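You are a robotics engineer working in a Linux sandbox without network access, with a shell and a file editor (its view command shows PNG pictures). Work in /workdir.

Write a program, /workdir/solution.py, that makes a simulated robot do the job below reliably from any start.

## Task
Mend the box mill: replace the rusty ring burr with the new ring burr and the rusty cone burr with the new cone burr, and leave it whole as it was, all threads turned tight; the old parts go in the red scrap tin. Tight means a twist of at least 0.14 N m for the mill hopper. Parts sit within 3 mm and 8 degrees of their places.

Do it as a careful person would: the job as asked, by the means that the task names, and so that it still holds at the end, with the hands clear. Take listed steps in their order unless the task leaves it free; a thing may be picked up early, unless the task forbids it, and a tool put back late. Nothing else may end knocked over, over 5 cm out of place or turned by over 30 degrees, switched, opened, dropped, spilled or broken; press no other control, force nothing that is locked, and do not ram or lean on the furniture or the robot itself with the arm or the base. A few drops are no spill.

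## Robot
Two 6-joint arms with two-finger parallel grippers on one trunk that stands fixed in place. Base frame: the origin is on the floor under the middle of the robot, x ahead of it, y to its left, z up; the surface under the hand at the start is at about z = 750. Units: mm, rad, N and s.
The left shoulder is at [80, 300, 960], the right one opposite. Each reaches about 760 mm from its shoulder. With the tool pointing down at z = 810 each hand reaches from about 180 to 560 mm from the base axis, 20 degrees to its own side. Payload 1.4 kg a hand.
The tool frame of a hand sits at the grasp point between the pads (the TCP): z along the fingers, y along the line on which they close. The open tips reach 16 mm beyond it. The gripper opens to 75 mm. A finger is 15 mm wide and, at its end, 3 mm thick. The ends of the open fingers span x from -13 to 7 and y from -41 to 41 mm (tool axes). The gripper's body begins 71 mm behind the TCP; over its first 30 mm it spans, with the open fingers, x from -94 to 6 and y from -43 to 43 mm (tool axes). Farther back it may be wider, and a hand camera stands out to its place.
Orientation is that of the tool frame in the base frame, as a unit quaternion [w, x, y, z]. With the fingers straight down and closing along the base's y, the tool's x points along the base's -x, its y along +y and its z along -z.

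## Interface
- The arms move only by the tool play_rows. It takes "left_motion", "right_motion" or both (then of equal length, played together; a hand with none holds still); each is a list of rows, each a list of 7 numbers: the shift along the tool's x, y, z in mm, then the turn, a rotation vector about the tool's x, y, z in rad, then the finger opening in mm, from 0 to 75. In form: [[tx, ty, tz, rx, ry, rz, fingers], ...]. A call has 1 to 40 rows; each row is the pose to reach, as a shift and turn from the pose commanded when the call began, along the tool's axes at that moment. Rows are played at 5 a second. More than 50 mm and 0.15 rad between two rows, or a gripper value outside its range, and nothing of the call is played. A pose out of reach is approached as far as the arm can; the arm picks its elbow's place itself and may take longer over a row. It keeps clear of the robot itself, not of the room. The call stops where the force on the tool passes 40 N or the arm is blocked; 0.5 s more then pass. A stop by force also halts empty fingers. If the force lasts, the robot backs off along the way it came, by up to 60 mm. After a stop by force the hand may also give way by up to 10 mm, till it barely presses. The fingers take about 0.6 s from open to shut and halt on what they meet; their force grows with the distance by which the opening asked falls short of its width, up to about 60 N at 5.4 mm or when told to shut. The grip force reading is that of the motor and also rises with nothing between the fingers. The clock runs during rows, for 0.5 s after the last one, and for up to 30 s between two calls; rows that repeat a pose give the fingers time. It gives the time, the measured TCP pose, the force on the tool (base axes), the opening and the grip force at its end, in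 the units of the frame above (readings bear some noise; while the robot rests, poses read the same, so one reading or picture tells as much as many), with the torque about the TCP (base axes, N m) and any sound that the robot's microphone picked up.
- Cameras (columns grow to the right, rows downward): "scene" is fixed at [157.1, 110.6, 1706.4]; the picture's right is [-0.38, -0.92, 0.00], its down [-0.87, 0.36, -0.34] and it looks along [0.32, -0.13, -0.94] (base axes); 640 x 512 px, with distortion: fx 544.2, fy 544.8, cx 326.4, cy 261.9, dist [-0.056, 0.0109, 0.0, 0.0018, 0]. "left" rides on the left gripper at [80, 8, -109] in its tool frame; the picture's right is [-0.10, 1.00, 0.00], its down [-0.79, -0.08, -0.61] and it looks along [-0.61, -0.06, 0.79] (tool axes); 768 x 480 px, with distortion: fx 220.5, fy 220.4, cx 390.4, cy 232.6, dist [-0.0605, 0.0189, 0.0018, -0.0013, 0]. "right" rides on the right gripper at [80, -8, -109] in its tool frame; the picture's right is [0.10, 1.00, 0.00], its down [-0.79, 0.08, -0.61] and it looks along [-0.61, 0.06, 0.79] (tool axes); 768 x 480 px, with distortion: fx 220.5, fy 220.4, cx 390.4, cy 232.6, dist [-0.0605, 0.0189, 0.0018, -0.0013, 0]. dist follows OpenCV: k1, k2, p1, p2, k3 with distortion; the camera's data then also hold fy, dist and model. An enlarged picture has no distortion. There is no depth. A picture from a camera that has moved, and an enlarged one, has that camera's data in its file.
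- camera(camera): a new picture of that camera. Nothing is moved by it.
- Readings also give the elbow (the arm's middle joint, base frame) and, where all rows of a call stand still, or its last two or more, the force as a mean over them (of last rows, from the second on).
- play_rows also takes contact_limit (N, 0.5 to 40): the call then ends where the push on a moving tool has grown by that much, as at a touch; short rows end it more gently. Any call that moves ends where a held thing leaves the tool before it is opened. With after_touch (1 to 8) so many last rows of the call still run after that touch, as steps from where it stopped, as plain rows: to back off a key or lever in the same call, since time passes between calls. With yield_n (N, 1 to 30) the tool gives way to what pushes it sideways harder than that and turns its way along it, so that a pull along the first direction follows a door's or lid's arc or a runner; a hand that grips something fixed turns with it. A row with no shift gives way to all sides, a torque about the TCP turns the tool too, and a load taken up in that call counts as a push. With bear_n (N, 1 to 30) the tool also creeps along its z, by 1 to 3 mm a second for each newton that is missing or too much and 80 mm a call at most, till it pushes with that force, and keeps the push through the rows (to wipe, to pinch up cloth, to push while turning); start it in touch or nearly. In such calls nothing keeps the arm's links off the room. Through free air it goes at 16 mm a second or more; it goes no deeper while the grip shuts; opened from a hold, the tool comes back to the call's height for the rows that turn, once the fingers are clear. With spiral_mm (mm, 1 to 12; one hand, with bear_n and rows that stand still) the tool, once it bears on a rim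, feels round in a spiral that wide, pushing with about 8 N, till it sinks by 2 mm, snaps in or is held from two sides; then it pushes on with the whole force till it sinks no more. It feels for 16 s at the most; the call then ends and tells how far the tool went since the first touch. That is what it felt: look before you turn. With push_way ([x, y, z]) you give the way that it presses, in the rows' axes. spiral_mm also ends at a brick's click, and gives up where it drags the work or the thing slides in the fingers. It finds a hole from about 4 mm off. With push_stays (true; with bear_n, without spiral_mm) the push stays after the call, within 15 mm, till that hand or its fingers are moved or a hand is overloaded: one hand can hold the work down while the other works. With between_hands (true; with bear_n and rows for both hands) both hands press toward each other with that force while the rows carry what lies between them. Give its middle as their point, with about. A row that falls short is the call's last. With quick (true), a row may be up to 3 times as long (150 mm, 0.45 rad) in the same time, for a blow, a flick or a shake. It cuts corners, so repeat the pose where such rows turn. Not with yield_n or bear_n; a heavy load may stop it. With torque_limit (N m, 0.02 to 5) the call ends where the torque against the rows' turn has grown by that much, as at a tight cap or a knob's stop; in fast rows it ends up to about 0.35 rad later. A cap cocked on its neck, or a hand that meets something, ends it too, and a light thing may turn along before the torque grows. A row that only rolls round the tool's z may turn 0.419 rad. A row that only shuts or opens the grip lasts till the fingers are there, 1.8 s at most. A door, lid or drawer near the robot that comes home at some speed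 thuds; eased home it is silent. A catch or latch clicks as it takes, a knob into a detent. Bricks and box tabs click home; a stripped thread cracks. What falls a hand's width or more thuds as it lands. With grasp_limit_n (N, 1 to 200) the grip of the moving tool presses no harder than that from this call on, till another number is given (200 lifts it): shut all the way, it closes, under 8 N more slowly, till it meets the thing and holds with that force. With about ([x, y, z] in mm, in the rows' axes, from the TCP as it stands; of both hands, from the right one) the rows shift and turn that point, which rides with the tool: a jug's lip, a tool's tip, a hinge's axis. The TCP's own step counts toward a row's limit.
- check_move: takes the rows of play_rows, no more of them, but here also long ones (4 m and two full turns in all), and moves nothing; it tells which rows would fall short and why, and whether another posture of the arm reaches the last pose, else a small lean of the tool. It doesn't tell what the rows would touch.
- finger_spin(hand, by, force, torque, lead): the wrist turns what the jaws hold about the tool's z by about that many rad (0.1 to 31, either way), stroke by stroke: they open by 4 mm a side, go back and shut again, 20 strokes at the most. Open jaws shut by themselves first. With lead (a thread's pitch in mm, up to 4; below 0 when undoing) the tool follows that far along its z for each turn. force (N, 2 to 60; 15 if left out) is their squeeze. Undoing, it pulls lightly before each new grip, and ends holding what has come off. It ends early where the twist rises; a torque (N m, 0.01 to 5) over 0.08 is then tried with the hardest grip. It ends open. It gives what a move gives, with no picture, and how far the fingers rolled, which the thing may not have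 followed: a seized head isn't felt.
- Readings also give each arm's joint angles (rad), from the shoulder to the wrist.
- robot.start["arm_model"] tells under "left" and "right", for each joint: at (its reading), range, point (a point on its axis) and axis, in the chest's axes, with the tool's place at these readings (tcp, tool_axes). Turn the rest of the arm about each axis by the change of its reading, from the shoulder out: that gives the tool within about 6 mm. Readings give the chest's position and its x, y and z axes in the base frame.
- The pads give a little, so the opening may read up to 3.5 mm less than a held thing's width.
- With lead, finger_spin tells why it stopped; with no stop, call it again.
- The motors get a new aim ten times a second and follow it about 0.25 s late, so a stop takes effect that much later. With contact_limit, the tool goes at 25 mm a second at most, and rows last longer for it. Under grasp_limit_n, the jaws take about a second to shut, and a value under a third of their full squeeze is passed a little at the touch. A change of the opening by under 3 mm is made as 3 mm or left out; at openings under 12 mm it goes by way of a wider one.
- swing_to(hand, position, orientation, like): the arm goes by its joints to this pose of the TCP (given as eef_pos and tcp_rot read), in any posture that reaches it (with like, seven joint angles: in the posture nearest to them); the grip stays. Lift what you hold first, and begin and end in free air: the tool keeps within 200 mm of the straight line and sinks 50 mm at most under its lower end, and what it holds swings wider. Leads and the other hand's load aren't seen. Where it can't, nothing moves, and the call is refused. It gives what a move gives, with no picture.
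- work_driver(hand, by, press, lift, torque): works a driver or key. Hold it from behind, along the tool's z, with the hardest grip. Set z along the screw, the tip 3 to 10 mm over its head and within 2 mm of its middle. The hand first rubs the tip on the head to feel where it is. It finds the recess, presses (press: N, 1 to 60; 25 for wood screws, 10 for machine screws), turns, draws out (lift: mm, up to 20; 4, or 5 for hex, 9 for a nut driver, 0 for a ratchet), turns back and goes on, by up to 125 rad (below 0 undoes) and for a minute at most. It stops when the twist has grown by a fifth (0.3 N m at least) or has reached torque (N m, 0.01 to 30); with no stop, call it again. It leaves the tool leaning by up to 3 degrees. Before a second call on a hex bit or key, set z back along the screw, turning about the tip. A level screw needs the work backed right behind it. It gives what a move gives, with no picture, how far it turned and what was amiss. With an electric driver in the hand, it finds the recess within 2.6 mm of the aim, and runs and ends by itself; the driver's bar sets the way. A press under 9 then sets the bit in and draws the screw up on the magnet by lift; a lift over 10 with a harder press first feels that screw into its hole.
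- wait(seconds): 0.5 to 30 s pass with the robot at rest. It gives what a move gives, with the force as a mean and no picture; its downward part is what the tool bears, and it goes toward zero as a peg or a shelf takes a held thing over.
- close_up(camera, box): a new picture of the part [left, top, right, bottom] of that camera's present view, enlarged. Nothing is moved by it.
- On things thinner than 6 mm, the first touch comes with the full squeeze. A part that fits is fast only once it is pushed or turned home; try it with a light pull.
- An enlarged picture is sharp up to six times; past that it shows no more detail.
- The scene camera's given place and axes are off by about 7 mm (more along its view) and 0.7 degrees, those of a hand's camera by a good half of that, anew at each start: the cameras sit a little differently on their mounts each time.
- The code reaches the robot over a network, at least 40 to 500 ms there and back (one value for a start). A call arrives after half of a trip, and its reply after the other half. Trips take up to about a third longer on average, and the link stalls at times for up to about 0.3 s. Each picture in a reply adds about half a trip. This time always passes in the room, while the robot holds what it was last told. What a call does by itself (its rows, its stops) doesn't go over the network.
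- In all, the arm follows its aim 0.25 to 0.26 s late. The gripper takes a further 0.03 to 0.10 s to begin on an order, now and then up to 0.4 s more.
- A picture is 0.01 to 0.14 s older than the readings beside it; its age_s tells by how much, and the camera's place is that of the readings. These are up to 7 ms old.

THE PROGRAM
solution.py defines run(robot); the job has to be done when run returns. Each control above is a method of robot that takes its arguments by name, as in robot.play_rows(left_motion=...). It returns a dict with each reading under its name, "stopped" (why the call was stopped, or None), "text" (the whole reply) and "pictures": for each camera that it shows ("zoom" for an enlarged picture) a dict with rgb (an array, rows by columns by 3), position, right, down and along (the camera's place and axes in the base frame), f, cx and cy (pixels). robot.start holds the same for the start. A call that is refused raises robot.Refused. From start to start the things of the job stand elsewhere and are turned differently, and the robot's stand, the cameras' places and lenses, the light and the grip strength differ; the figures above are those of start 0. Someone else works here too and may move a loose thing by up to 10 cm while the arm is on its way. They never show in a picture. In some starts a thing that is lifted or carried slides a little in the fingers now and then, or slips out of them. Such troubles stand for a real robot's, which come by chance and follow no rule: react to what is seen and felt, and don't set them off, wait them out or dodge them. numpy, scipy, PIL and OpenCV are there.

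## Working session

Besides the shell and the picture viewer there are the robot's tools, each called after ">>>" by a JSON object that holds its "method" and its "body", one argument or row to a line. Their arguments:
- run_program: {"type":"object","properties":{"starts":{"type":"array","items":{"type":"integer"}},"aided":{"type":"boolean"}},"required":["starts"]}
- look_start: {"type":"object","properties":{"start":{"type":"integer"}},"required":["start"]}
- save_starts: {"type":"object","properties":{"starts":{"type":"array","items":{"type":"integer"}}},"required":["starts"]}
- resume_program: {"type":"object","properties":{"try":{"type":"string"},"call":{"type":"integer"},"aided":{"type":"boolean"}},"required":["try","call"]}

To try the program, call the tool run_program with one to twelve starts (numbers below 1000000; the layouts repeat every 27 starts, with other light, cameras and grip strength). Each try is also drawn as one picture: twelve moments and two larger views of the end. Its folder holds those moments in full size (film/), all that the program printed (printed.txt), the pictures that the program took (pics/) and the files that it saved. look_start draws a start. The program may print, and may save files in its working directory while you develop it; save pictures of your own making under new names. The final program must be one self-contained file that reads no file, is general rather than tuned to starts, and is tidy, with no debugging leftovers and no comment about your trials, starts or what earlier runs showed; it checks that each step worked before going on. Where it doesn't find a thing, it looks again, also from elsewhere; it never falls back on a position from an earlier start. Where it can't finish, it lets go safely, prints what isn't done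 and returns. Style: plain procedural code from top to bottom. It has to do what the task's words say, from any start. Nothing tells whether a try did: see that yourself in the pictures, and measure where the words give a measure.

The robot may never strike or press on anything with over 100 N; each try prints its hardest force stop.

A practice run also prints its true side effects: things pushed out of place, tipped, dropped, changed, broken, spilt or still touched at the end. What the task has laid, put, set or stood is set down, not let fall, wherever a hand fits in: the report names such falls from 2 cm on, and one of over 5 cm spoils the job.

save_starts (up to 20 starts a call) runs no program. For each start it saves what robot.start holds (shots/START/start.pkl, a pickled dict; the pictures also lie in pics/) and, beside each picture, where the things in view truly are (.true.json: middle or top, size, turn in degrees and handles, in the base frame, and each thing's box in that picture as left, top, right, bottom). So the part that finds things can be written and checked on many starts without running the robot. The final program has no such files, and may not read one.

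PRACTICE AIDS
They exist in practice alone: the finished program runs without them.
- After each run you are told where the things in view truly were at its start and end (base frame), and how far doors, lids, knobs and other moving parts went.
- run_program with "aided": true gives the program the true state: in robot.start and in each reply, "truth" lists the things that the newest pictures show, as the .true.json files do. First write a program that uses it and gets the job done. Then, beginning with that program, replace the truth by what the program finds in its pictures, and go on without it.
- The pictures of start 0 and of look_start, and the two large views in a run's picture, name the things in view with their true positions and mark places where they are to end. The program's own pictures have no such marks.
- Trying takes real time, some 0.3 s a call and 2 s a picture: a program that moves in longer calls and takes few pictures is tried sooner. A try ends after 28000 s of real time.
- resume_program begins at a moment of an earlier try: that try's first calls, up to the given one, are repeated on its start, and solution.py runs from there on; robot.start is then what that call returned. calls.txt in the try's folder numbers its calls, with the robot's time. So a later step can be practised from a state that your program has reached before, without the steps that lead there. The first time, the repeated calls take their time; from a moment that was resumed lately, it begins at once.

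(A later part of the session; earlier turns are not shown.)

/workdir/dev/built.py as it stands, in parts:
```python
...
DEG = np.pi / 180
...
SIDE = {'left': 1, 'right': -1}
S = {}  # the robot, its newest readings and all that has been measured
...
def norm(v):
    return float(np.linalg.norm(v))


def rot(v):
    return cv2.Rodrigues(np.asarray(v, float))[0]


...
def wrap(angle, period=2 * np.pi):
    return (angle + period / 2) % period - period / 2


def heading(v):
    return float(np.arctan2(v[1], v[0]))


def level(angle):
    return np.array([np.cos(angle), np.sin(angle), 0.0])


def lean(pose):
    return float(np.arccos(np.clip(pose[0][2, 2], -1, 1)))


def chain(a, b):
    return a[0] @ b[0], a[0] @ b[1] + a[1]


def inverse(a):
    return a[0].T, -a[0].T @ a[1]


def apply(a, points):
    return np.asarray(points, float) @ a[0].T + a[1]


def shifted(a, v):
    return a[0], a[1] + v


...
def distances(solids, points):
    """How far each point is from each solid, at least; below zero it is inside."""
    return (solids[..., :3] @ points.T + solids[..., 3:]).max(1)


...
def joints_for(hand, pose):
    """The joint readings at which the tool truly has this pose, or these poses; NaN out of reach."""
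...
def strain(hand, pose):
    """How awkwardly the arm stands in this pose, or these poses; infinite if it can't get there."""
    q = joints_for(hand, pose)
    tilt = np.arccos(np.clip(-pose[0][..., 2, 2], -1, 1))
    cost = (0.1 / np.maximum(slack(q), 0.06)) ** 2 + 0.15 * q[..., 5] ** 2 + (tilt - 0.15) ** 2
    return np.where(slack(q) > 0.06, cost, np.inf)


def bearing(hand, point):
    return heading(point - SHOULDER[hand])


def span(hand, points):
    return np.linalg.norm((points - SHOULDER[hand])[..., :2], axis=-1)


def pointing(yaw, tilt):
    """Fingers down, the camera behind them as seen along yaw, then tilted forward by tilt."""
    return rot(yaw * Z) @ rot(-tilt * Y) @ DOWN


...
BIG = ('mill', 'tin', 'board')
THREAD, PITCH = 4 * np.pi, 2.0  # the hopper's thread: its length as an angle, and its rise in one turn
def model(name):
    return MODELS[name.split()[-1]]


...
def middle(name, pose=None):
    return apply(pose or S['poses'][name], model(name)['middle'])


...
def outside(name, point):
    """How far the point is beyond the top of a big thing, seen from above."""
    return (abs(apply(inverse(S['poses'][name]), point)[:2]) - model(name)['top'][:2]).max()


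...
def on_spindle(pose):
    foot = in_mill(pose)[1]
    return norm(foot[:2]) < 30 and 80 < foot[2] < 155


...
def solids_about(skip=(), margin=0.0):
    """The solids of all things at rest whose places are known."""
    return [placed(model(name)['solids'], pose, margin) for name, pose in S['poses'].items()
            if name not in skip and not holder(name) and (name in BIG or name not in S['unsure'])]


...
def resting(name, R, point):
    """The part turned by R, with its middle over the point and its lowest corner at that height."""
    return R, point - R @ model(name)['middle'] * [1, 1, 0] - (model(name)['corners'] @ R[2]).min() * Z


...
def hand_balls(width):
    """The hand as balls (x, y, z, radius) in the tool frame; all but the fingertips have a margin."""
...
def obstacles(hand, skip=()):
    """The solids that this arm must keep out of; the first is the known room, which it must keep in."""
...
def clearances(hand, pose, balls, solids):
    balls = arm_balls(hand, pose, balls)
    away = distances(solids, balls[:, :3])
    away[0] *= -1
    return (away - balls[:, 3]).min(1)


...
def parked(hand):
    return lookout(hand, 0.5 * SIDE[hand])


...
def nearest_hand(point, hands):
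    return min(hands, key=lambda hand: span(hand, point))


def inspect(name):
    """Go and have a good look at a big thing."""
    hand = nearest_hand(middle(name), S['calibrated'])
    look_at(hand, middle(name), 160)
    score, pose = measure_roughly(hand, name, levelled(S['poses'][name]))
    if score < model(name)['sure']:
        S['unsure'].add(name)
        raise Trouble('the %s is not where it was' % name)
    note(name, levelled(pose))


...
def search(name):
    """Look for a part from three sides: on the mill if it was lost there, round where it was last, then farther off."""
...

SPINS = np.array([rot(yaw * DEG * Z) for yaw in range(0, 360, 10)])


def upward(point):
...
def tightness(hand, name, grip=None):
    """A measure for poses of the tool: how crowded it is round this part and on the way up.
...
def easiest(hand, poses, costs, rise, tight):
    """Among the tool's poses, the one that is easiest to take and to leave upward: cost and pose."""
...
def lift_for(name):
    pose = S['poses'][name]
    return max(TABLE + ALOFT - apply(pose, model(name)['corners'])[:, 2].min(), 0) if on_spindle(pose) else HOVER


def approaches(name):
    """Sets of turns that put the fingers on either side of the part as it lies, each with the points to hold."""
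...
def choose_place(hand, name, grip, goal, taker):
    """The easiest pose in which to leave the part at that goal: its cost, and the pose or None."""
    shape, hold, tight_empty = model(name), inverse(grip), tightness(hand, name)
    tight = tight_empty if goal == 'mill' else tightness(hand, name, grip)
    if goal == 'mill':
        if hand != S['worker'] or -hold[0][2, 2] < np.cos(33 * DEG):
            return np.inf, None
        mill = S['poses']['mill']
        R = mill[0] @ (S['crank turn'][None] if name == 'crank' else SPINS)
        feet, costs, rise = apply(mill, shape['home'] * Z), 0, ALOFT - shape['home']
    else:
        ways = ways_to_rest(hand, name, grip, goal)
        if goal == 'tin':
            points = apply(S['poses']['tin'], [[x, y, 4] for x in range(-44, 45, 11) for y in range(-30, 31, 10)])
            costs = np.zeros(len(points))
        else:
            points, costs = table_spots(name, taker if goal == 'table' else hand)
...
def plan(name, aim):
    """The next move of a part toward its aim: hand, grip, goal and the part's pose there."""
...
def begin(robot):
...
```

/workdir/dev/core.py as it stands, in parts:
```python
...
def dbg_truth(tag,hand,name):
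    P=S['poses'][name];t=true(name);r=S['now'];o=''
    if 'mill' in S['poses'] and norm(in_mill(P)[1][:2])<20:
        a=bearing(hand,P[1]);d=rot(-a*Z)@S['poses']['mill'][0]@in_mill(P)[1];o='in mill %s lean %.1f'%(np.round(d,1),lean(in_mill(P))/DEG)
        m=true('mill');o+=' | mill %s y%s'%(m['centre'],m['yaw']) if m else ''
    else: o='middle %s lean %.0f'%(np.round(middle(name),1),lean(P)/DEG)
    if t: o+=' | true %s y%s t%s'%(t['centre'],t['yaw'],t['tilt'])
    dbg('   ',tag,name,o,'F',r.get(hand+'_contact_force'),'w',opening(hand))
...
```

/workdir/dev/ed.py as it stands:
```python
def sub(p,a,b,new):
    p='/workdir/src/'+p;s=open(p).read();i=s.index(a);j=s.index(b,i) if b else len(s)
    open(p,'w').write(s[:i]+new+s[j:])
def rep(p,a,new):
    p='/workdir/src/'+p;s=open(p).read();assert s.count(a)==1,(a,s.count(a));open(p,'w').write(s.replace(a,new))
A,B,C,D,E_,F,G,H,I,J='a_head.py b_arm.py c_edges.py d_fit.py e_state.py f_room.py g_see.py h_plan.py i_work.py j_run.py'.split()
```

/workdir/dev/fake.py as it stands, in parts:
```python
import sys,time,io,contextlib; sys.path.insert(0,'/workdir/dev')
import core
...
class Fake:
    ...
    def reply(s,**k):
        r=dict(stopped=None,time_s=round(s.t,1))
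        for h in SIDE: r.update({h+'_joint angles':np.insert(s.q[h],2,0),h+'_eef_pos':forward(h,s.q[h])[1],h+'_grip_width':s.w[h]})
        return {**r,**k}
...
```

View /workdir/v.png

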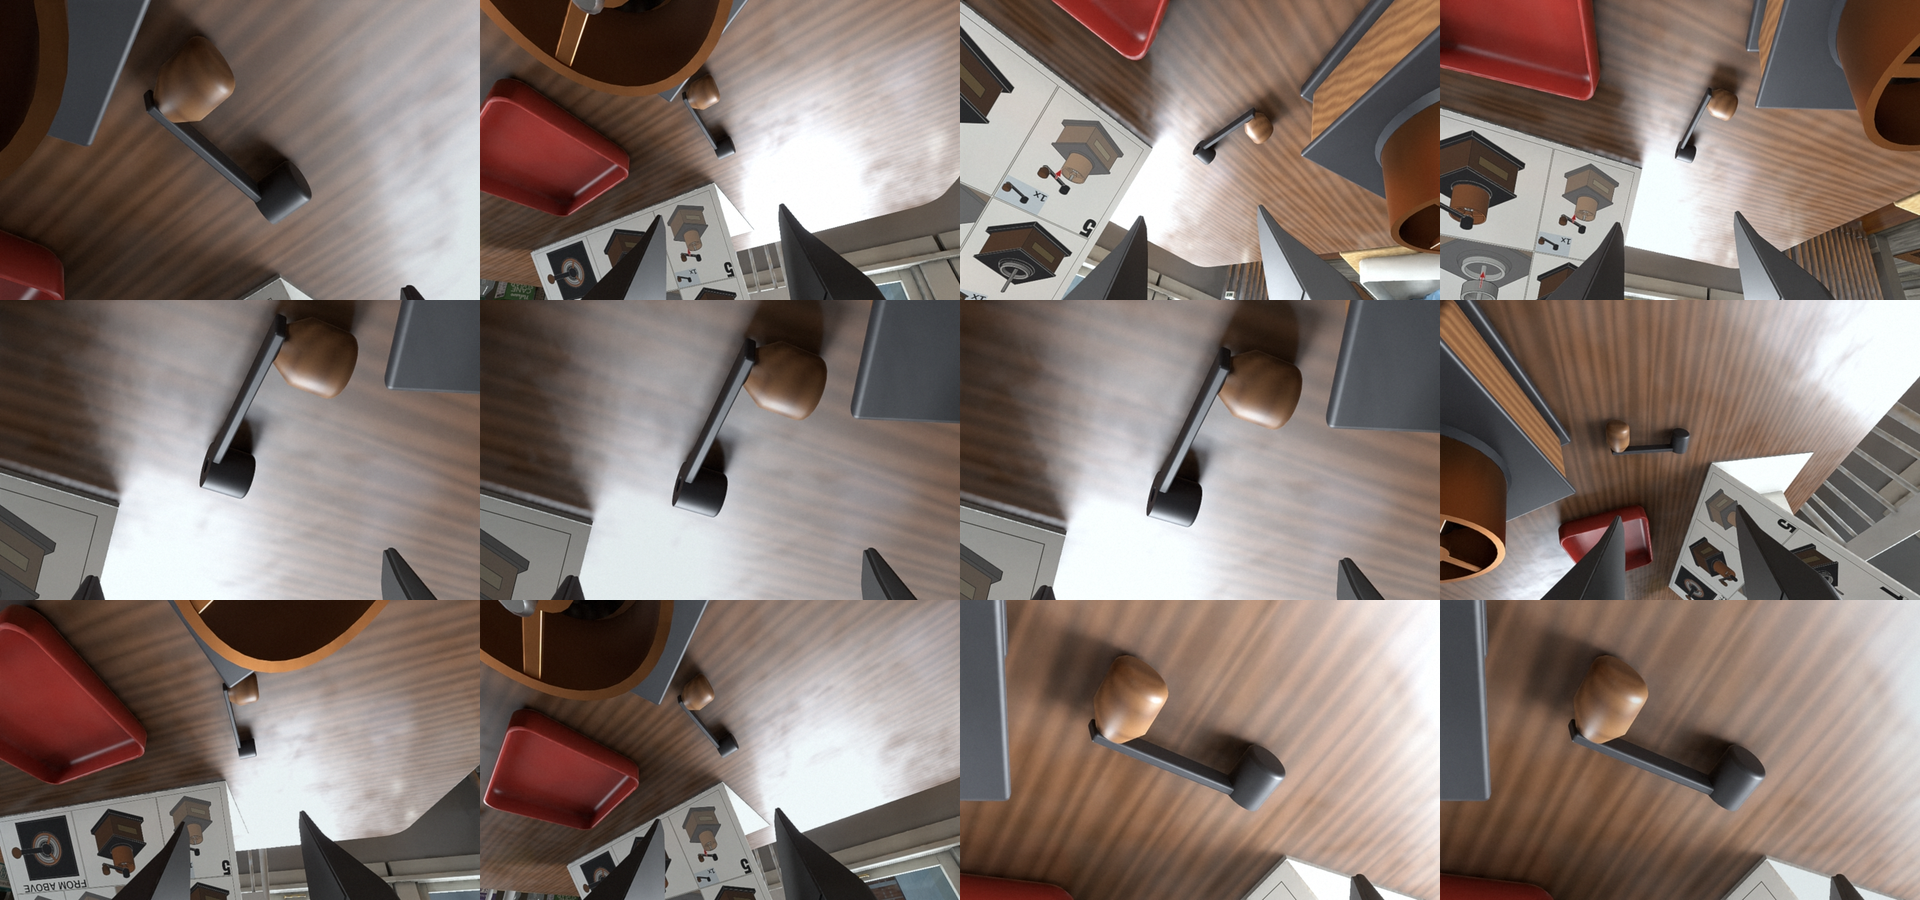

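```bash
cd /workdir; grep -h "   fell" runs/0*/out.txt | wc -l; python3 - <<'EOF'
import glob,re,ast,numpy as np,pickle
for f in sorted(glob.glob('/workdir/runs/0*/out.txt')):
    t=open(f).read()
    m=re.search(r'\| mill \[([\d.\-]+), ([\d.\-]+)',t)
    for a in re.finditer(r'FORCED DROP (.*?) \[(.*?)\]\n(?:.*\n){0,4}?.*   fell \1 (\[.*?\]) (\S+)',t):
        c=np.array(ast.literal_eval(a.group(3)));d=np.array(a.group(2).split(),float);M=np.array([float(m.group(1)),float(m.group(2))]) if m else np.zeros(2)
        print(f.split('/')[-2],a.group(1),'from z',d[2].round(),'dist to mill %.0f'%np.linalg.norm(d[:2]-M),'-> went %.0f'%np.linalg.norm(c[:2]-d[:2]),'z',c[2],'tilt',a.group(4))
EOF
cat dev/layouts.py; sed -n 1,100p src/h_plan.py | grep -n "def approaches" -A32
```

```text
73
028_start55 crank from z 940.0 dist to mill 18 -> went 51 z 907.0 tilt 0
028_start55 rusty cone from z 950.0 dist to mill 12 -> went 13 z 852.0 tilt 0
028_start55 rusty ring from z 953.0 dist to mill 45 -> went 44 z 845.0 tilt 0
028_start57 crank from z 930.0 dist to mill 18 -> went 53 z 907.0 tilt 0
028_start57 hopper from z 961.0 dist to mill 19 -> went 19 z 864.0 tilt 0
028_start57 rusty cone from z 936.0 dist to mill 13 -> went 14 z 852.0 tilt 0
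028_start61 new cone from z 848.0 dist to mill 465 -> went 9 z 783.0 tilt 0
028_start63 crank from z 941.0 dist to mill 100 -> went 147 z 760.0 tilt 93
028_start65 crank from z 791.0 dist to mill 161 -> went 17 z 760.0 tilt 93
028_start66 new cone from z 928.0 dist to mill 416 -> went 65 z 783.0 tilt 0
028_start66 crank from z 782.0 dist to mill 151 -> went 45 z 765.0 tilt 0
028_start66 hopper from z 959.0 dist to mill 16 -> went 16 z 883.0 tilt 11
028_start66 rusty cone from z 955.0 dist to mill 17 -> went 16 z 852.0 tilt 0
028_start66 rusty ring from z 939.0 dist to mill 16 -> went 9 z 854.0 tilt 4
028_start68 new ring from z 844.0 dist to mill 205 -> went 88 z 760.0 tilt 0
028_start68 rusty cone from z 914.0 dist to mill 164 -> went 182 z 759.0 tilt 97
028_start68 rusty ring from z 962.0 dist to mill 89 -> went 88 z 845.0 tilt 0
028_start70 hopper from z 890.0 dist to mill 12 -> went 11 z 864.0 tilt 0
028_start70 rusty cone from z 916.0 dist to mill 12 -> went 11 z 852.0 tilt 0
028_start70 rusty ring from z 938.0 dist to mill 12 -> went 12 z 845.0 tilt 0
028_start70 new cone from z 961.0 dist to mill 8 -> went 199 z 759.0 tilt 97
028_start71 new ring from z 824.0 dist to mill 332 -> went 19 z 771.0 tilt 90
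028_start71 crank from z 913.0 dist to mill 161 -> went 63 z 765.0 tilt 0
028_start71 rusty cone from z 959.0 dist to mill 13 -> went 74 z 767.0 tilt 0
028_start71 rusty ring from z 932.0 dist to mill 15 -> went 16 z 845.0 tilt 0
028_start71 crank from z 889.0 dist to mill 137 -> went 40 z 765.0 tilt 0
028_start73 new ring from z 854.0 dist to mill 215 -> went 110 z 760.0 tilt 0
028_start73 crank from z 937.0 dist to mill 31 -> went 4 z 907.0 tilt 0
028_start73 rusty cone from z 954.0 dist to mill 7 -> went 7 z 852.0 tilt 0
028_start74 new ring from z 837.0 dist to mill 407 -> went 13 z 776.0 tilt 0
028_start74 crank from z 942.0 dist to mill 3 -> went 96 z 760.0 tilt 93
030_start111 new cone from z 854.0 dist to mill 437 -> went 31 z 783.0 tilt 0
030_start111 crank from z 940.0 dist to mill 112 -> went 140 z 761.0 tilt 172
030_start111 rusty cone from z 836.0 dist to mill 246 -> went 19 z 771.0 tilt 0
030_start111 rusty ring from z 946.0 dist to mill 22 -> went 22 z 845.0 tilt 0
030_start111 new cone from z 907.0 dist to mill 280 -> went 25 z 767.0 tilt 0
030_start112 crank from z 790.0 dist to mill 146 -> went 26 z 765.0 tilt 0
030_start112 hopper from z 960.0 dist to mill 7 -> went 7 z 864.0 tilt 0
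030_start112 rusty ring from z 893.0 dist to mill 10 -> went 8 z 845.0 tilt 0
030_start112 hopper from z 962.0 dist to mill 6 -> went 6 z 864.0 tilt 0
030_start114 crank from z 815.0 dist to mill 136 -> went 29 z 765.0 tilt 0
030_start114 rusty cone from z 964.0 dist to mill 35 -> went 35 z 852.0 tilt 0
030_start115 crank from z 939.0 dist to mill 3 -> went 179 z 760.0 tilt 93
030_start117 crank from z 944.0 dist to mill 62 -> went 157 z 760.0 tilt 93
030_start117 rusty cone from z 844.0 dist to mill 221 -> went 7 z 771.0 tilt 0
030_start117 rusty ring from z 953.0 dist to mill 149 -> went 53 z 760.0 tilt 180
030_start117 new cone from z 959.0 dist to mill 59 -> went 90 z 767.0 tilt 0
030_start119 new cone from z 818.0 dist to mill 459 -> went 12 z 759.0 tilt 97
030_start119 crank from z 817.0 dist to mill 273 -> went 16 z 765.0 tilt 0
030_start119 hopper from z 942.0 dist to mill 17 -> went 17 z 883.0 tilt 11
030_start119 rusty ring from z 905.0 dist to mill 17 -> went 17 z 845.0 tilt 0
030_start120 new ring from z 838.0 dist to mill 414 -> went 23 z 776.0 tilt 0
030_start120 crank from z 942.0 dist to mill 28 -> went 276 z 761.0 tilt 172
030_start122 crank from z 791.0 dist to mill 145 -> went 19 z 765.0 tilt 0
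030_start122 rusty cone from z 948.0 dist to mill 8 -> went 9 z 852.0 tilt 0
030_start122 new cone from z 832.0 dist to mill 293 -> went 7 z 767.0 tilt 0
030_start122 hopper from z 957.0 dist to mill 153 -> went 102 z 775.0 tilt 180
030_start126 new ring from z 822.0 dist to mill 248 -> went 11 z 760.0 tilt 0
030_start126 rusty ring from z 830.0 dist to mill 207 -> went 7 z 764.0 tilt 0
030_start126 new ring from z 947.0 dist to mill 338 -> went 10 z 760.0 tilt 0
030_start127 new ring from z 851.0 dist to mill 231 -> went 52 z 764.0 tilt 0
030_start127 new cone from z 798.0 dist to mill 303 -> went 3 z 771.0 tilt 2
030_start127 crank from z 789.0 dist to mill 147 -> went 30 z 765.0 tilt 0
030_start127 hopper from z 912.0 dist to mill 4 -> went 5 z 864.0 tilt 0
030_start127 rusty cone from z 842.0 dist to mill 303 -> went 7 z 767.0 tilt 0
030_start127 rusty ring from z 827.0 dist to mill 282 -> went 4 z 764.0 tilt 0
030_start127 new ring from z 832.0 dist to mill 211 -> went 13 z 764.0 tilt 0
030_start128 crank from z 843.0 dist to mill 149 -> went 41 z 760.0 tilt 93
030_start128 hopper from z 911.0 dist to mill 1 -> went 1 z 864.0 tilt 0
030_start128 rusty ring from z 952.0 dist to mill 37 -> went 36 z 845.0 tilt 0
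030_start128 crank from z 942.0 dist to mill 3 -> went 23 z 900.0 tilt 0
030_start129 new cone from z 878.0 dist to mill 374 -> went 36 z 783.0 tilt 0
030_start129 crank from z 938.0 dist to mill 10 -> went 154 z 760.0 tilt 93
import json,glob,pickle,numpy as np
def layout(s):
    T={}
    for k in ([s] if s!=5 else [32,59])+([s+27] if s+27<36 else []):
        for f in glob.glob(f'/workdir/shots/{k}/pics/*.true.json'):
            d=json.load(open(f));d=d if isinstance(d,list) else d.get('things',d)
            for t in d:
                if 'centre' in t: T.setdefault(t['name'],t)
    return T,pickle.load(open(f'/workdir/shots/{s if s!=5 else 32}/start.pkl','rb'))
if __name__=='__main__':
    for s in range(27):
        T,_=layout(s);print(s,[n for n in('box mill','red scrap tin','spares board','new ring burr','new cone burr') if n not in T],{n:(t['centre'],t['size'],t['yaw']) for n,t in T.items() if 'basket' in n})
    T,_=layout(6);print(T['new cone burr'],T['new ring burr'])
51:def approaches(name):
52-    """Sets of turns that put the fingers on either side of the part as it lies, each with the points to hold."""
53-    R, holds = S['poses'][name][0], model(name)['holds']
54-    if name != 'crank':
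55-        return [(rot(heading(R[2]) * Z) @ SPINS, holds)]
56-    if abs(R[2, 2]) > 0.7:  # standing or upside down: across its arm
57-        return [(SPINS[[k]], holds[:1] if R[2, 2] > 0 else [(8, 10)]) for k in range(36) if abs(wrap(k, 18)) <= 4]
58-    by_the_ends = np.array([rot(way * np.pi / 2 * X) for way in (1, -1)])
59-    return [(SPINS[[9, 27]], holds[1:]), (by_the_ends, [(10, 13)])]  # lying: between hub and knob, or by the hub's ends
60-
61-
62-def grips(hand, name):
63-    """For each slant of the fingers to the part, the easiest way to take it as it lies: (cost, grip)."""
64-    pose, tight, ways = S['poses'][name], tightness(hand, name), []
65-    for spins, holds in approaches(name):
66-        for slant in range(-175, 185, 5):
67-            R = pose[0] @ spins @ pointing(0, slant * DEG)
68-            R = R[(R[:, 2, 2] < -0.5) & (abs(R[:, 2, 1]) < 0.45)]
69-            for k, (height, depth) in enumerate(holds if len(R) else ()):
70-                poses = R, apply(pose, height * Z) - depth * R[:, :, 2]
71-                cost, choice = easiest(hand, poses, 0.2 * k + 6 * R[:, 2, 1] ** 2, lift_for(name), tight)
72-                if choice:
73-                    ways.append((cost, chain(inverse(choice), pose)))
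74-    return ways
75-
76-
77-def table_spots(name, taker):
78-    """Free points of the table near the things on it, and how ill each would suit the hand that comes for the part."""
79-    points = GRID[::5, ::5].reshape(-1, 3)
80-    near = distances(fence([S['poses'][big][1] for big in BIG], 180 - model(name)['size']), points)[0] < 0
81-    free = distances(np.vstack(solids_about([name])), points + 3 * Z).min(0) - min(model(name)['size'], 32)
82-    ok, away = near & (free > 12) & (points[:, 0] > 240), span(taker, points)
83-    costs = 30 / free.clip(12, 60) + ((away - 350) / 120) ** 2 + 4 * (abs(away - 345) > 110)
```

```bash
cd /workdir; cat > dev/mc.py <<'EOF'
# usage: mc.py part seed n : how often a part that has fallen near the mill has no plan
import sys,io,contextlib,time,pickle; sys.path.insert(0,'/workdir/dev')
from fake import *
def setup(k):
    r=Fake(k);begin(r);S['unsure'].clear();S['calibrated']=['left','right']
    for n in BIG: S['poses'][n]=r.P[n]
    S['worker']=nearest_hand(middle('mill'),SIDE);S['busy']=S['worker'];S['crank turn']=np.eye(3);S['attempt']=3
    other,=set(SIDE)-{S['worker']};r.q[other]=joints_for(other,parked(other));S['now']=r.reply()
    for n in('rusty ring','rusty cone','hopper'): S['poses'][n]=r.P[n]
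    return r
def draw(name,seed):
    rng=np.random.default_rng(seed);k=int(rng.integers(27));setup(k)
    if name!='crank': S['poses'].pop('hopper');S['thread']=THREAD
    while True:
        p=S['poses']['mill'][1]+rng.uniform(70,220)*level(rng.uniform(0,7));u=rng.random()
        if name=='crank': R=rot((rng.choice([93,-93]) if u<.7 else 0 if u<.85 else 180)*DEG*X)@rot((8*DEG if u>=.85 else 0)*Y)
        else: R=rot(model(name)['tilts'][int(u*3)]*DEG*Y)
        P=resting(name,rot(rng.uniform(0,7)*Z)@R,p)
        if distances(np.vstack(solids_about([name])),apply(P,model(name)['corners'])+Z).min()>0 and all(outside(b,p)>0 for b in BIG): break
    S['poses'][name]=P;return k,P
def attempt(name):
    with contextlib.redirect_stdout(io.StringIO()):
        try: m=plan(name,'tin' if 'rusty' in name else 'table');return m
        except Trouble: S['unsure'].clear();return None
if __name__=='__main__':
    name=sys.argv[1].replace('_',' ');seeds=eval(sys.argv[2]);bad=[];t=time.time()
    for seed in seeds:
        k,P=draw(name,seed);m=attempt(name)
        if not m:
            bad.append(seed);c=middle(name);M=S['poses']['mill'][1];w=S['worker'];a=bearing(w,M)
            print(seed,'layout',k,'at',c.round(),'rel',(rot(-a*Z)@(c-M))[:2].round(),'span %.0f'%span(w,c),'lean %.0f'%(lean(P)/DEG),'x dir %.0f'%(wrap(heading(P[0][:,0])-a)/DEG),'tin %.0f'%outside('tin',c),flush=True)
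    print(name,len(bad),'of',len(seeds),bad,'%.0f s'%(time.time()-t))
EOF
(OMP_NUM_THREADS=1 timeout 560 python3 dev/mc.py crank "range(0,70)" > /tmp/a.txt 2>&1 &  OMP_NUM_THREADS=1 timeout 560 python3 dev/mc.py crank "range(70,140)" > /tmp/b.txt 2>&1; wait); cat /tmp/a.txt /tmp/b.txt
```

```text
0 layout 22 at [601. 286. 762.] rel [102.  42.] span 541 lean 93 x dir -28 tin 273
11 layout 3 at [733. 273. 762.] rel [154. 142.] span 674 lean 93 x dir -96 tin 372
35 layout 2 at [656. 409. 766.] rel [138.  15.] span 606 lean 172 x dir 30 tin 216
36 layout 10 at [617. 248. 762.] rel [129.  11.] span 559 lean 93 x dir -80 tin 179
56 layout 9 at [538. 252. 762.] rel [100.  43.] span 480 lean 93 x dir 36 tin 137
57 layout 1 at [611. 233. 762.] rel [131. -50.] span 556 lean 93 x dir 160 tin 121
66 layout 25 at [602. 331. 762.] rel [139. 105.] span 543 lean 93 x dir -163 tin 295
crank 7 of 70 [0, 11, 35, 36, 56, 57, 66] 179 s
79 layout 2 at [435. 355. 762.] rel [-89.  -4.] span 379 lean 93 x dir -120 tin 191
84 layout 17 at [600.  45. 766.] rel [ 134. -156.] span 597 lean 172 x dir 101 tin 36
91 layout 19 at [654. 151. 762.] rel [186. -90.] span 613 lean 93 x dir -20 tin 179
112 layout 5 at [612. 233. 762.] rel [127. -69.] span 556 lean 93 x dir -70 tin 67
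117 layout 3 at [569.  60. 762.] rel [  48. -105.] span 562 lean 93 x dir -122 tin 104
123 layout 0 at [654. 257. 762.] rel [179.  69.] span 595 lean 93 x dir 8 tin 174
126 layout 8 at [668.  41. 766.] rel [211. -15.] span 697 lean 172 x dir 19 tin 231
127 layout 13 at [333. 244. 766.] rel [-82.  60.] span 279 lean 172 x dir 151 tin 201
130 layout 19 at [616. 268. 762.] rel [137.  23.] span 557 lean 93 x dir 6 tin 288
135 layout 12 at [597. 193. 766.] rel [108.  30.] span 548 lean 172 x dir 104 tin 146
137 layout 13 at [274. 173. 762.] rel [-107.  -29.] span 249 lean 93 x dir -149 tin 150
crank 11 of 70 [79, 84, 91, 112, 117, 123, 126, 127, 130, 135, 137] 170 s
```

```bash
cd /workdir; python3 - <<'EOF'
import sys; sys.path.insert(0,'/workdir/dev')
from ed import *
sub(H,'def approaches(name):','def table_spots','''def approaches(name):
    """Ways to put the fingers on either side of the part as it lies: its turns, the point held, the depth and a cost."""
    R, holds = S['poses'][name][0], [(height * Z, depth) for height, depth in model(name)['holds']]
    if name != 'crank':
        return [(rot(heading(R[2]) * Z) @ SPINS, *hold, 0.2 * k) for k, hold in enumerate(holds)]
    across, along = SPINS[abs(wrap(np.arange(36), 18)) <= 4], SPINS[abs(wrap(np.arange(36) - 9, 18)) <= 2]
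    if R[2, 2] > 0.7:
        by_hub, by_knob = [(spin[None], *holds[0], 0) for spin in across], [(SPINS, KNOB + 20 * Z, 10, 2)]
    elif R[2, 2] < -0.7:
        by_hub, by_knob = [(spin[None], 8 * Z, 10, 0) for spin in across], [(across, KNOB + 15 * Z, 10, 2)]
    else:  # lying: with a finger between hub and knob, or by the hub's ends
        by_the_ends = np.array([rot(way * np.pi / 2 * X) for way in (1, -1)])
        by_hub, by_knob = [(along, *holds[1], 0), (by_the_ends, 10 * Z, 13, 0)], [(along, KNOB + 20 * Z, 12, 2)]
    return by_hub + by_knob * (not on_spindle(S['poses'][name]))


def grips(hand, name):
    """For each slant of the fingers to the part, the easiest way to take it as it lies: (cost, grip)."""
    pose, tight, ways = S['poses'][name], tightness(hand, name), []
    for spins, point, depth, extra in approaches(name):
        for slant in range(-175, 185, 5):
            R = pose[0] @ spins @ pointing(0, slant * DEG)
            R = R[(R[:, 2, 2] < -0.5) & (abs(R[:, 2, 1]) < 0.45)]
            if len(R):
                poses = R, apply(pose, point) - depth * R[:, :, 2]
                cost, choice = easiest(hand, poses, extra + 6 * R[:, 2, 1] ** 2, lift_for(name), tight)
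                if choice:
                    ways.append((cost, chain(inverse(choice), pose)))
    return ways


''')
rep(H,'''SPINS = np.array([rot(yaw * DEG * Z) for yaw in range(0, 360, 10)])
''','''SPINS = np.array([rot(yaw * DEG * Z) for yaw in range(0, 360, 10)])
KNOB = 67 * X  # held here, the crank is only carried to where its hub can be taken
''')
rep(H,'''        if hand != S['worker'] or -hold[0][2, 2] < np.cos(33 * DEG):
''','''        if hand != S['worker'] or -hold[0][2, 2] < np.cos(33 * DEG) or hold[1] @ X > KNOB @ X / 2:
''')
EOF
OMP_NUM_THREADS=1 python3 dev/mc.py crank "[0, 11, 35, 36, 56, 57, 66,79, 84, 91, 112, 117, 123, 126, 127, 130, 135, 137]"
```

```text
35 layout 2 at [656. 409. 766.] rel [138.  15.] span 606 lean 172 x dir 30 tin 216
36 layout 10 at [617. 248. 762.] rel [129.  11.] span 559 lean 93 x dir -80 tin 179
84 layout 17 at [600.  45. 766.] rel [ 134. -156.] span 597 lean 172 x dir 101 tin 36
91 layout 19 at [654. 151. 762.] rel [186. -90.] span 613 lean 93 x dir -20 tin 179
126 layout 8 at [668.  41. 766.] rel [211. -15.] span 697 lean 172 x dir 19 tin 231
127 layout 13 at [333. 244. 766.] rel [-82.  60.] span 279 lean 172 x dir 151 tin 201
130 layout 19 at [616. 268. 762.] rel [137.  23.] span 557 lean 93 x dir 6 tin 288
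135 layout 12 at [597. 193. 766.] rel [108.  30.] span 548 lean 172 x dir 104 tin 146
crank 8 of 18 [35, 36, 84, 91, 126, 127, 130, 135] 33 s
```

```bash
cd /workdir; cat > dev/mc2.py <<'EOF'
from mc import *
name=sys.argv[1].replace('_',' ')
for seed in eval(sys.argv[2]):
    k,P=draw(name,seed);w=S['worker'];G=grips(w,name)
    # why: count candidates by reach and by solid
    solids=obstacles(w,[name]);balls=hand_balls(model(name)['gape']);reach=0;best_=(-99,None)
    for spins,point,depth,extra in approaches(name):
        for slant in range(-175,185,5):
            for R in P[0]@spins@pointing(0,slant*DEG):
                if R[2,2]<-.5 and abs(R[2,1])<.45:
                    T=R,apply(P,point)-depth*R[:,2]
                    if strain(w,T)<np.inf and strain(w,shifted(T,40*Z))<np.inf:
                        reach+=1;c=np.minimum(clearances(w,T,balls,solids),clearances(w,shifted(T,40*Z),balls,solids))
                        if c.min()>best_[0]: best_=(c.min(),c.argmin(),np.round(np.arccos(-R[2,2])/DEG),extra)
    print(seed,'grips',len(G),'reachable',reach,'best clearance',best_,flush=True)
EOF
cd dev; OMP_NUM_THREADS=1 python3 mc2.py crank "[35, 36, 84, 91, 126, 127, 130, 135]"; cd ..; python3 - <<'EOF'
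import sys; sys.path.insert(0,'/workdir/dev')
from mc import *
k,P=draw('crank',0);print([ (n,len(model(n)['solids'])) for n in S['poses']])
EOF
```

```text
35 grips 1 reachable 107 best clearance (np.float64(3.44955285657295), np.int64(6), np.float64(48.0), 2)
36 grips 0 reachable 82 best clearance (np.float64(-5.676295385915864), np.int64(6), np.float64(27.0), 0)
84 grips 0 reachable 58 best clearance (np.float64(-0.509072776486164), np.int64(1), np.float64(52.0), 2)
91 grips 0 reachable 36 best clearance (np.float64(-1.2257416901900342), np.int64(1), np.float64(20.0), 0)
126 grips 0 reachable 18 best clearance (np.float64(0.33415344263863744), np.int64(6), np.float64(48.0), 0)
127 grips 22 reachable 503 best clearance (np.float64(9.442685003170936), np.int64(1), np.float64(17.0), 2)
130 grips 0 reachable 111 best clearance (np.float64(0.6908242321012494), np.int64(1), np.float64(21.0), 0)
135 grips 19 reachable 146 best clearance (np.float64(9.225703120044045), np.int64(1), np.float64(4.0), 2)
[('mill', 3), ('tin', 5), ('board', 1), ('rusty ring', 1), ('rusty cone', 2), ('hopper', 1), ('crank', 3)]
```

```bash
cd /workdir; python3 - <<'EOF'
import sys; sys.path.insert(0,'/workdir/dev')
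from ed import *
rep(H,"[(across, KNOB + 15 * Z, 10, 2)]","[(spin[None], KNOB + 11 * Z, 10, 2) for spin in across[::2]]")
rep(H,"[(along, KNOB + 20 * Z, 12, 2)]","[(along, KNOB + 20 * Z, 13, 2)]")
EOF
(OMP_NUM_THREADS=1 python3 dev/mc.py crank "[0, 11, 35, 36, 56, 57, 66,79, 84, 91, 112, 117, 123, 126, 127, 130, 135, 137]" > /tmp/a.txt 2>&1;  OMP_NUM_THREADS=1 timeout 400 python3 dev/mc.py hopper "range(50)" >> /tmp/a.txt 2>&1 ) & (OMP_NUM_THREADS=1 timeout 270 python3 dev/mc.py new_cone "range(60)" > /tmp/b.txt 2>&1; OMP_NUM_THREADS=1 timeout 270 python3 dev/mc.py new_ring "range(60)" >> /tmp/b.txt 2>&1); wait; cat /tmp/a.txt /tmp/b.txt
```

```text
35 layout 2 at [656. 409. 766.] rel [138.  15.] span 606 lean 172 x dir 30 tin 216
36 layout 10 at [617. 248. 762.] rel [129.  11.] span 559 lean 93 x dir -80 tin 179
84 layout 17 at [600.  45. 766.] rel [ 134. -156.] span 597 lean 172 x dir 101 tin 36
91 layout 19 at [654. 151. 762.] rel [186. -90.] span 613 lean 93 x dir -20 tin 179
126 layout 8 at [668.  41. 766.] rel [211. -15.] span 697 lean 172 x dir 19 tin 231
crank 5 of 18 [35, 36, 84, 91, 126] 43 s
35 layout 2 at [656. 409. 775.] rel [138.  15.] span 606 lean 180 x dir -150 tin 216
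hopper 1 of 50 [35] 122 s
16 layout 14 at [618. 286. 760.] rel [ 87. 103.] span 559 lean 96 x dir 81 tin 205
17 layout 20 at [423. 232. 760.] rel [-68. -66.] span 369 lean 96 x dir -93 tin 111
31 layout 14 at [583. 231. 767.] rel [64. 41.] span 528 lean 0 x dir 45 tin 140
45 layout 24 at [606. 124. 767.] rel [ 102. -109.] span 574 lean 180 x dir 32 tin 28
46 layout 13 at [357. 233. 760.] rel [-56.  59.] span 304 lean 96 x dir -141 tin 193
54 layout 8 at [604.  25. 760.] rel [148.   4.] span 634 lean 96 x dir -176 tin 221
57 layout 1 at [611. 233. 760.] rel [131. -50.] span 556 lean 96 x dir -20 tin 121
new cone 7 of 60 [16, 17, 31, 45, 46, 54, 57] 233 s
1 layout 12 at [598. 371. 760.] rel [ 65. 202.] span 543 lean 180 x dir -41 tin 251
8 layout 19 at [344. 431. 760.] rel [-150.  158.] span 313 lean 180 x dir 174 tin 407
9 layout 11 at [400. 300. 760.] rel [-76. -84.] span 340 lean 180 x dir 93 tin 139
13 layout 24 at [681. 131. 760.] rel [175. -92.] span 644 lean 0 x dir 38 tin 24
14 layout 4 at [ 441. -181.  760.] rel [ -47. -115.] span 399 lean 180 x dir 43 tin 86
25 layout 13 at [463. 216. 760.] rel [47. 87.] span 411 lean 180 x dir -107 tin 185
26 layout 23 at [554. 307. 760.] rel [88. 57.] span 494 lean 180 x dir 152 tin 192
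31 layout 14 at [449. 108. 760.] rel [ -42. -107.] span 434 lean 180 x dir 115 tin 87
35 layout 2 at [656. 409. 760.] rel [138.  15.] span 606 lean 180 x dir -150 tin 216
37 layout 4 at [566.  19. 760.] rel [168. -19.] span 598 lean 180 x dir -86 tin 255
41 layout 17 at [614. 365. 760.] rel [ 91. 161.] span 558 lean 180 x dir 171 tin 238
42 layout 2 at [653. 336. 760.] rel [123. -57.] span 594 lean 180 x dir -151 tin 177
44 layout 18 at [299. 268. 760.] rel [-108.   13.] span 241 lean 180 x dir -104 tin 170
45 layout 24 at [606. 124. 760.] rel [ 102. -109.] span 574 lean 180 x dir 32 tin 28
48 layout 3 at [406. 104. 760.] rel [-121. -104.] span 398 lean 180 x dir 96 tin 72
50 layout 21 at [313.  52. 760.] rel [-107. -163.] span 354 lean 180 x dir -68 tin 158
53 layout 20 at [370. 427. 760.] rel [-122.  130.] span 335 lean 180 x dir -138 tin 279
54 layout 8 at [604.  25. 771.] rel [148.   4.] span 634 lean 90 x dir 4 tin 221
57 layout 1 at [611. 233. 771.] rel [131. -50.] span 556 lean 90 x dir 160 tin 121
new ring 19 of 60 [1, 8, 9, 13, 14, 25, 26, 31, 35, 37, 41, 42, 44, 45, 48, 50, 53, 54, 57] 127 s
```

```bash
cd /workdir; python3 - <<'EOF'
import sys; sys.path.insert(0,'/workdir/dev')
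from ed import *
rep(H,'''    if name != 'crank':
        return [(rot(heading(R[2]) * Z) @ SPINS, *hold, 0.2 * k) for k, hold in enumerate(holds)]
''','''    if name.endswith('ring') and R[2, 2] < -0.7:
        holds = [(2 * model(name)['middle'] - point, depth) for point, depth in holds]
    if name != 'crank':
        return [(rot(heading(R[2]) * Z) @ SPINS, *hold, 0.2 * k) for k, hold in enumerate(holds)]
''')
EOF
(OMP_NUM_THREADS=1 timeout 500 python3 dev/mc.py new_ring "range(60)" > /tmp/a.txt 2>&1; cd dev; OMP_NUM_THREADS=1 python3 mc2.py new_cone "[16, 17, 31, 45, 46, 54, 57]" >> /tmp/a.txt) & (OMP_NUM_THREADS=1 timeout 270 python3 dev/mc.py rusty_ring "range(60)" > /tmp/b.txt 2>&1; OMP_NUM_THREADS=1 timeout 270 python3 dev/mc.py rusty_cone "range(60)" >> /tmp/b.txt 2>&1); wait; cat /tmp/a.txt /tmp/b.txt
```

```text
13 layout 24 at [681. 131. 760.] rel [175. -92.] span 644 lean 0 x dir 38 tin 24
35 layout 2 at [656. 409. 760.] rel [138.  15.] span 606 lean 180 x dir -150 tin 216
45 layout 24 at [606. 124. 760.] rel [ 102. -109.] span 574 lean 180 x dir 32 tin 28
54 layout 8 at [604.  25. 771.] rel [148.   4.] span 634 lean 90 x dir 4 tin 221
57 layout 1 at [611. 233. 771.] rel [131. -50.] span 556 lean 90 x dir 160 tin 121
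new ring 5 of 60 [13, 35, 45, 54, 57] 196 s
16 grips 0 reachable 134 best clearance (np.float64(0.34518325213434764), np.int64(7), np.float64(19.0), 0.2)
17 grips 0 reachable 425 best clearance (np.float64(0.023025970865205636), np.int64(6), np.float64(20.0), 0.2)
31 grips 0 reachable 443 best clearance (np.float64(-1.3751942163008835), np.int64(6), np.float64(40.0), 0.2)
45 grips 0 reachable 208 best clearance (np.float64(0.138611349003666), np.int64(11), np.float64(45.0), 0.2)
46 grips 0 reachable 183 best clearance (np.float64(-7.447745012862285), np.int64(6), np.float64(42.0), 0.2)
54 grips 0 reachable 45 best clearance (np.float64(-49.036174752387524), np.int64(6), np.float64(39.0), 0.2)
57 grips 0 reachable 86 best clearance (np.float64(-3.9794687773525936), np.int64(7), np.float64(23.0), 0.2)
13 layout 24 at [681. 131. 760.] rel [175. -92.] span 644 lean 0 x dir 38 tin 24
35 layout 2 at [656. 409. 760.] rel [138.  15.] span 606 lean 180 x dir -150 tin 216
45 layout 24 at [606. 124. 760.] rel [ 102. -109.] span 574 lean 180 x dir 32 tin 28
54 layout 8 at [604.  25. 771.] rel [148.   4.] span 634 lean 90 x dir 4 tin 221
57 layout 1 at [611. 233. 771.] rel [131. -50.] span 556 lean 90 x dir 160 tin 121
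rusty ring 5 of 60 [13, 35, 45, 54, 57] 132 s
16 layout 14 at [618. 286. 760.] rel [ 87. 103.] span 559 lean 96 x dir 81 tin 205
17 layout 20 at [423. 232. 760.] rel [-68. -66.] span 369 lean 96 x dir -93 tin 111
31 layout 14 at [583. 231. 767.] rel [64. 41.] span 528 lean 0 x dir 45 tin 140
45 layout 24 at [606. 124. 767.] rel [ 102. -109.] span 574 lean 180 x dir 32 tin 28
46 layout 13 at [357. 233. 760.] rel [-56.  59.] span 304 lean 96 x dir -141 tin 193
54 layout 8 at [604.  25. 760.] rel [148.   4.] span 634 lean 96 x dir -176 tin 221
57 layout 1 at [611. 233. 760.] rel [131. -50.] span 556 lean 96 x dir -20 tin 121
rusty cone 7 of 60 [16, 17, 31, 45, 46, 54, 57] 112 s
```

```bash
cd /workdir; tail -n 4 runs/039_start159/calls.txt; grep -n -A40 "FORCED DROP rusty ring" runs/030_start117/out.txt | cut -c1-210 | head -60; ls runs/030_start117/fits | grep -i ring | tr '\n' ' '
```

```text
206 561.6 s play_rows
207 561.8 s close_up
208 562.3 s close_up
209 567.2 s play_rows
207:[220] FORCED DROP rusty ring [465.76  83.72 952.67]
208-[222]    fell rusty ring [517.0, 99.0, 760.0] 180
209-Trouble: the rusty ring slipped from the fingers
210-[223] travel left [438.41  36.64 917.47] rise 0 margin 30 rows 13
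211-[225]   rough tin 0.98 moved [-1.1 -2.2  1.5  0.   0.6 -0.2] at [471.2   4.5 751.5]
212-[225] travel left [465.14 122.07 915.34] rise 0 margin 30 rows 9
213-[227] travel left [433.68  79.11 915.34] rise 0 margin 30 rows 16
214-[229] travel left [440.33 107.24 915.34] rise 0 margin 30 rows 10
215-[231]   candidates rusty ring [  0.59 518.31 104.26 760.47 179.13] [  0.48 297.08  64.52 765.1    2.76] [  0.37 518.34 103.81 758.97  10.17] [  0.31 513.22 108.37 769.92 153.88]
216-[231] travel left [504.79 112.62 838.87] rise 0 margin 30 rows 8
217-[233]   measure rusty ring 0.71 moved [ 0.2  1.8  0.6 -0.1 -1.   0. ] at [518.6 106.2 771. ]
218-[234]   scrutiny rusty ring 0.59 mottled 0.18 [518.65 106.04 761.04] 179.04
219-[234] travel left [287.6   77.28 843.5 ] rise 0 margin 30 rows 10
220-[236]   measure rusty ring 0.86 moved [-7.3 -2.9 -4.2  0.7  2.  -0. ] at [290.2  61.3 750.9]
221-[237]   scrutiny rusty ring 0.74 mottled 0.06 [290.14  61.5  760.93] 1.06
222-[237] PLAN rusty ring left -> tin 6.56 slant 180 | from [519. 106. 768.] tilt 1 q [0.77 1.15 1.52 1.05] | to [449.  15. 777.] tilt 18 q [ 1.37  0.59  1.44 -0.26] lean 162
223-[237] travel left [518.15 106.64 808.03] rise 0 margin 30 rows 17
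224-[239]   measure rusty ring 0.66 moved [-0.9 -1.1  0.2  0.5  0.3  0. ] at [517.6 105.1 771.2]
225-[244]     shut rusty ring middle [517.7 105.  761.2] lean 180 | true [516.0, 99.0, 760.0] y117.0 t180 F [3.6, -1.0, 0.5] w 39.8
226-[247]   held rusty ring 0.71 moved [-0.1 -0.  -0.4  0.1 -0.7  0. ] at [517.8 104.6 811.9]
227-[247] PLAN rusty ring left -> tin 2.7 slant 179 | from [519. 105. 810.] tilt 0 q [0.64 1.3  1.53 1.05] | to [493.  11. 778.] tilt 18 q [1.04 0.74 1.53 0.04] lean 162
228-[247] travel left [493.4   11.   817.51] rise 0 margin 30 rows 14
229-[249]   measure tin 0.84 moved [ 0.2  0.8  1.7 -0.3 -0.2  0.3] at [471.4   5.3 751.7]
230-[250]   held rusty ring 0.68 moved [ 0.1 -0.1 -0.   0.1 -0.1  0.1] at [490.1  14.2 817. ]
231-[253]     down rusty ring middle [495.7  10.2 771.1] lean 162 | true [493.0, 4.0, 770.0] y44.0 t163 F [-0.8, -0.2, 0.5] w 39.8
232-[256]   measure rusty ring 0.71 moved [ 3.4 -2.7  0.9 -0.8 -0.5 -0. ] at [498.2   8.4 774.9]
233-[256]     left rusty ring middle [498.2   8.3 764.9] lean 179 | true [496.0, 2.0, 764.0] y43.0 t180 F [-10.3, 7.2, -0.9] w 61.9
234-[256] ===== fit the new ring burr 583.6
235-[256] PLAN new ring left -> mill 1.19 slant 15 | from [299.  63. 783.] tilt 14 q [ 2.08  0.38  1.43 -0.42] | to [428. 235. 862.] tilt 15 q [ 1.8   0.68  1.52 -0.04] lean 0
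236-[256] travel left [298.78  62.45 822.67] rise 25 margin 30 rows 11
237-[258]   measure new ring 0.83 moved [-8.5  1.4 -4.6 -2.3 -0.2  0. ] at [291.2  62.2 750.8]
238-[258] travel left [290.19  64.97 817.95] rise 0 margin 30 rows 4
239-[260]   measure new ring 0.84 moved [-0.7 -1.3  0.5 -0.2 -0.1  0. ] at [290.5  60.9 751.3]
240-[262]     shut new ring middle [290.5  61.  761.3] lean 1 | true [290.0, 58.0, 760.0] y144.0 t0 F [-0.6, 1.2, 0.5] w 40.6
241-[265]   held new ring 0.78 moved [-0.2  0.8 -0.8  0.   0.3 -0. ] at [288.6  62.5 788.9]
242-[265] PLAN new ring left -> mill 0.94 slant 15 | from [288.  65. 816.] tilt 16 q [ 2.11  0.45  1.41 -0.4 ] | to [428. 235. 862.] tilt 15 q [ 1.8   0.68  1.52 -0.04] lean 0
243-[265] travel left [428.6  235.22 944.45] rise 0 margin 30 rows 15
244-[267]   measure mill 0.88 moved [ 0.9 -0.4  0.9 -0.  -0.3 -0.1] at [431.5 234.6 750.8]
245-[268]   held new ring 0.79 moved [-0.4  0.1  0.3  0.1  0.1 -0. ] at [429.2 232.4 918.7]
246-[271]   measure mill 0.74 moved [-0.3  1.1 -1.2 -0.1  0.   0.2] at [431.2 235.7 749.6]
247-[272]   held new ring 0.76 moved [-0. -0.  0. -0. -0. -0.] at [433.2 234.  858.6]
045_measure_new_ring.jpg 045_measure_new_ring.pkl 048_measure_new_ring.jpg 048_measure_new_ring.pkl 053_held_new_ring.jpg 053_held_new_ring.pkl 055_held_new_ring.jpg 055_held_new_ring.pkl 060_measure_new_ring.jpg 060_measure_new_ring.pkl 219_held_rusty_ring.jpg 219_held_rusty_ring.pkl 233_measure_rusty_ring.jpg 233_measure_rusty_ring.pkl 236_measure_rusty_ring.jpg 236_measure_rusty_ring.pkl 239_measure_rusty_ring.jpg 239_measure_rusty_ring.pkl 247_held_rusty_ring.jpg 247_held_rusty_ring.pkl 250_held_rusty_ring.jpg 250_held_rusty_ring.pkl 256_measure_rusty_ring.jpg 256_measure_rusty_ring.pkl 258_measure_new_ring.jpg 258_measure_new_ring.pkl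 260_measure_new_ring.jpg 260_measure_new_ring.pkl 265_held_new_ring.jpg 265_held_new_ring.pkl 268_held_new_ring.jpg 268_held_new_ring.pkl 272_held_new_ring.jpg 272_held_new_ring.pkl 282_measure_new_ring.jpg 282_measure_new_ring.pkl 
```

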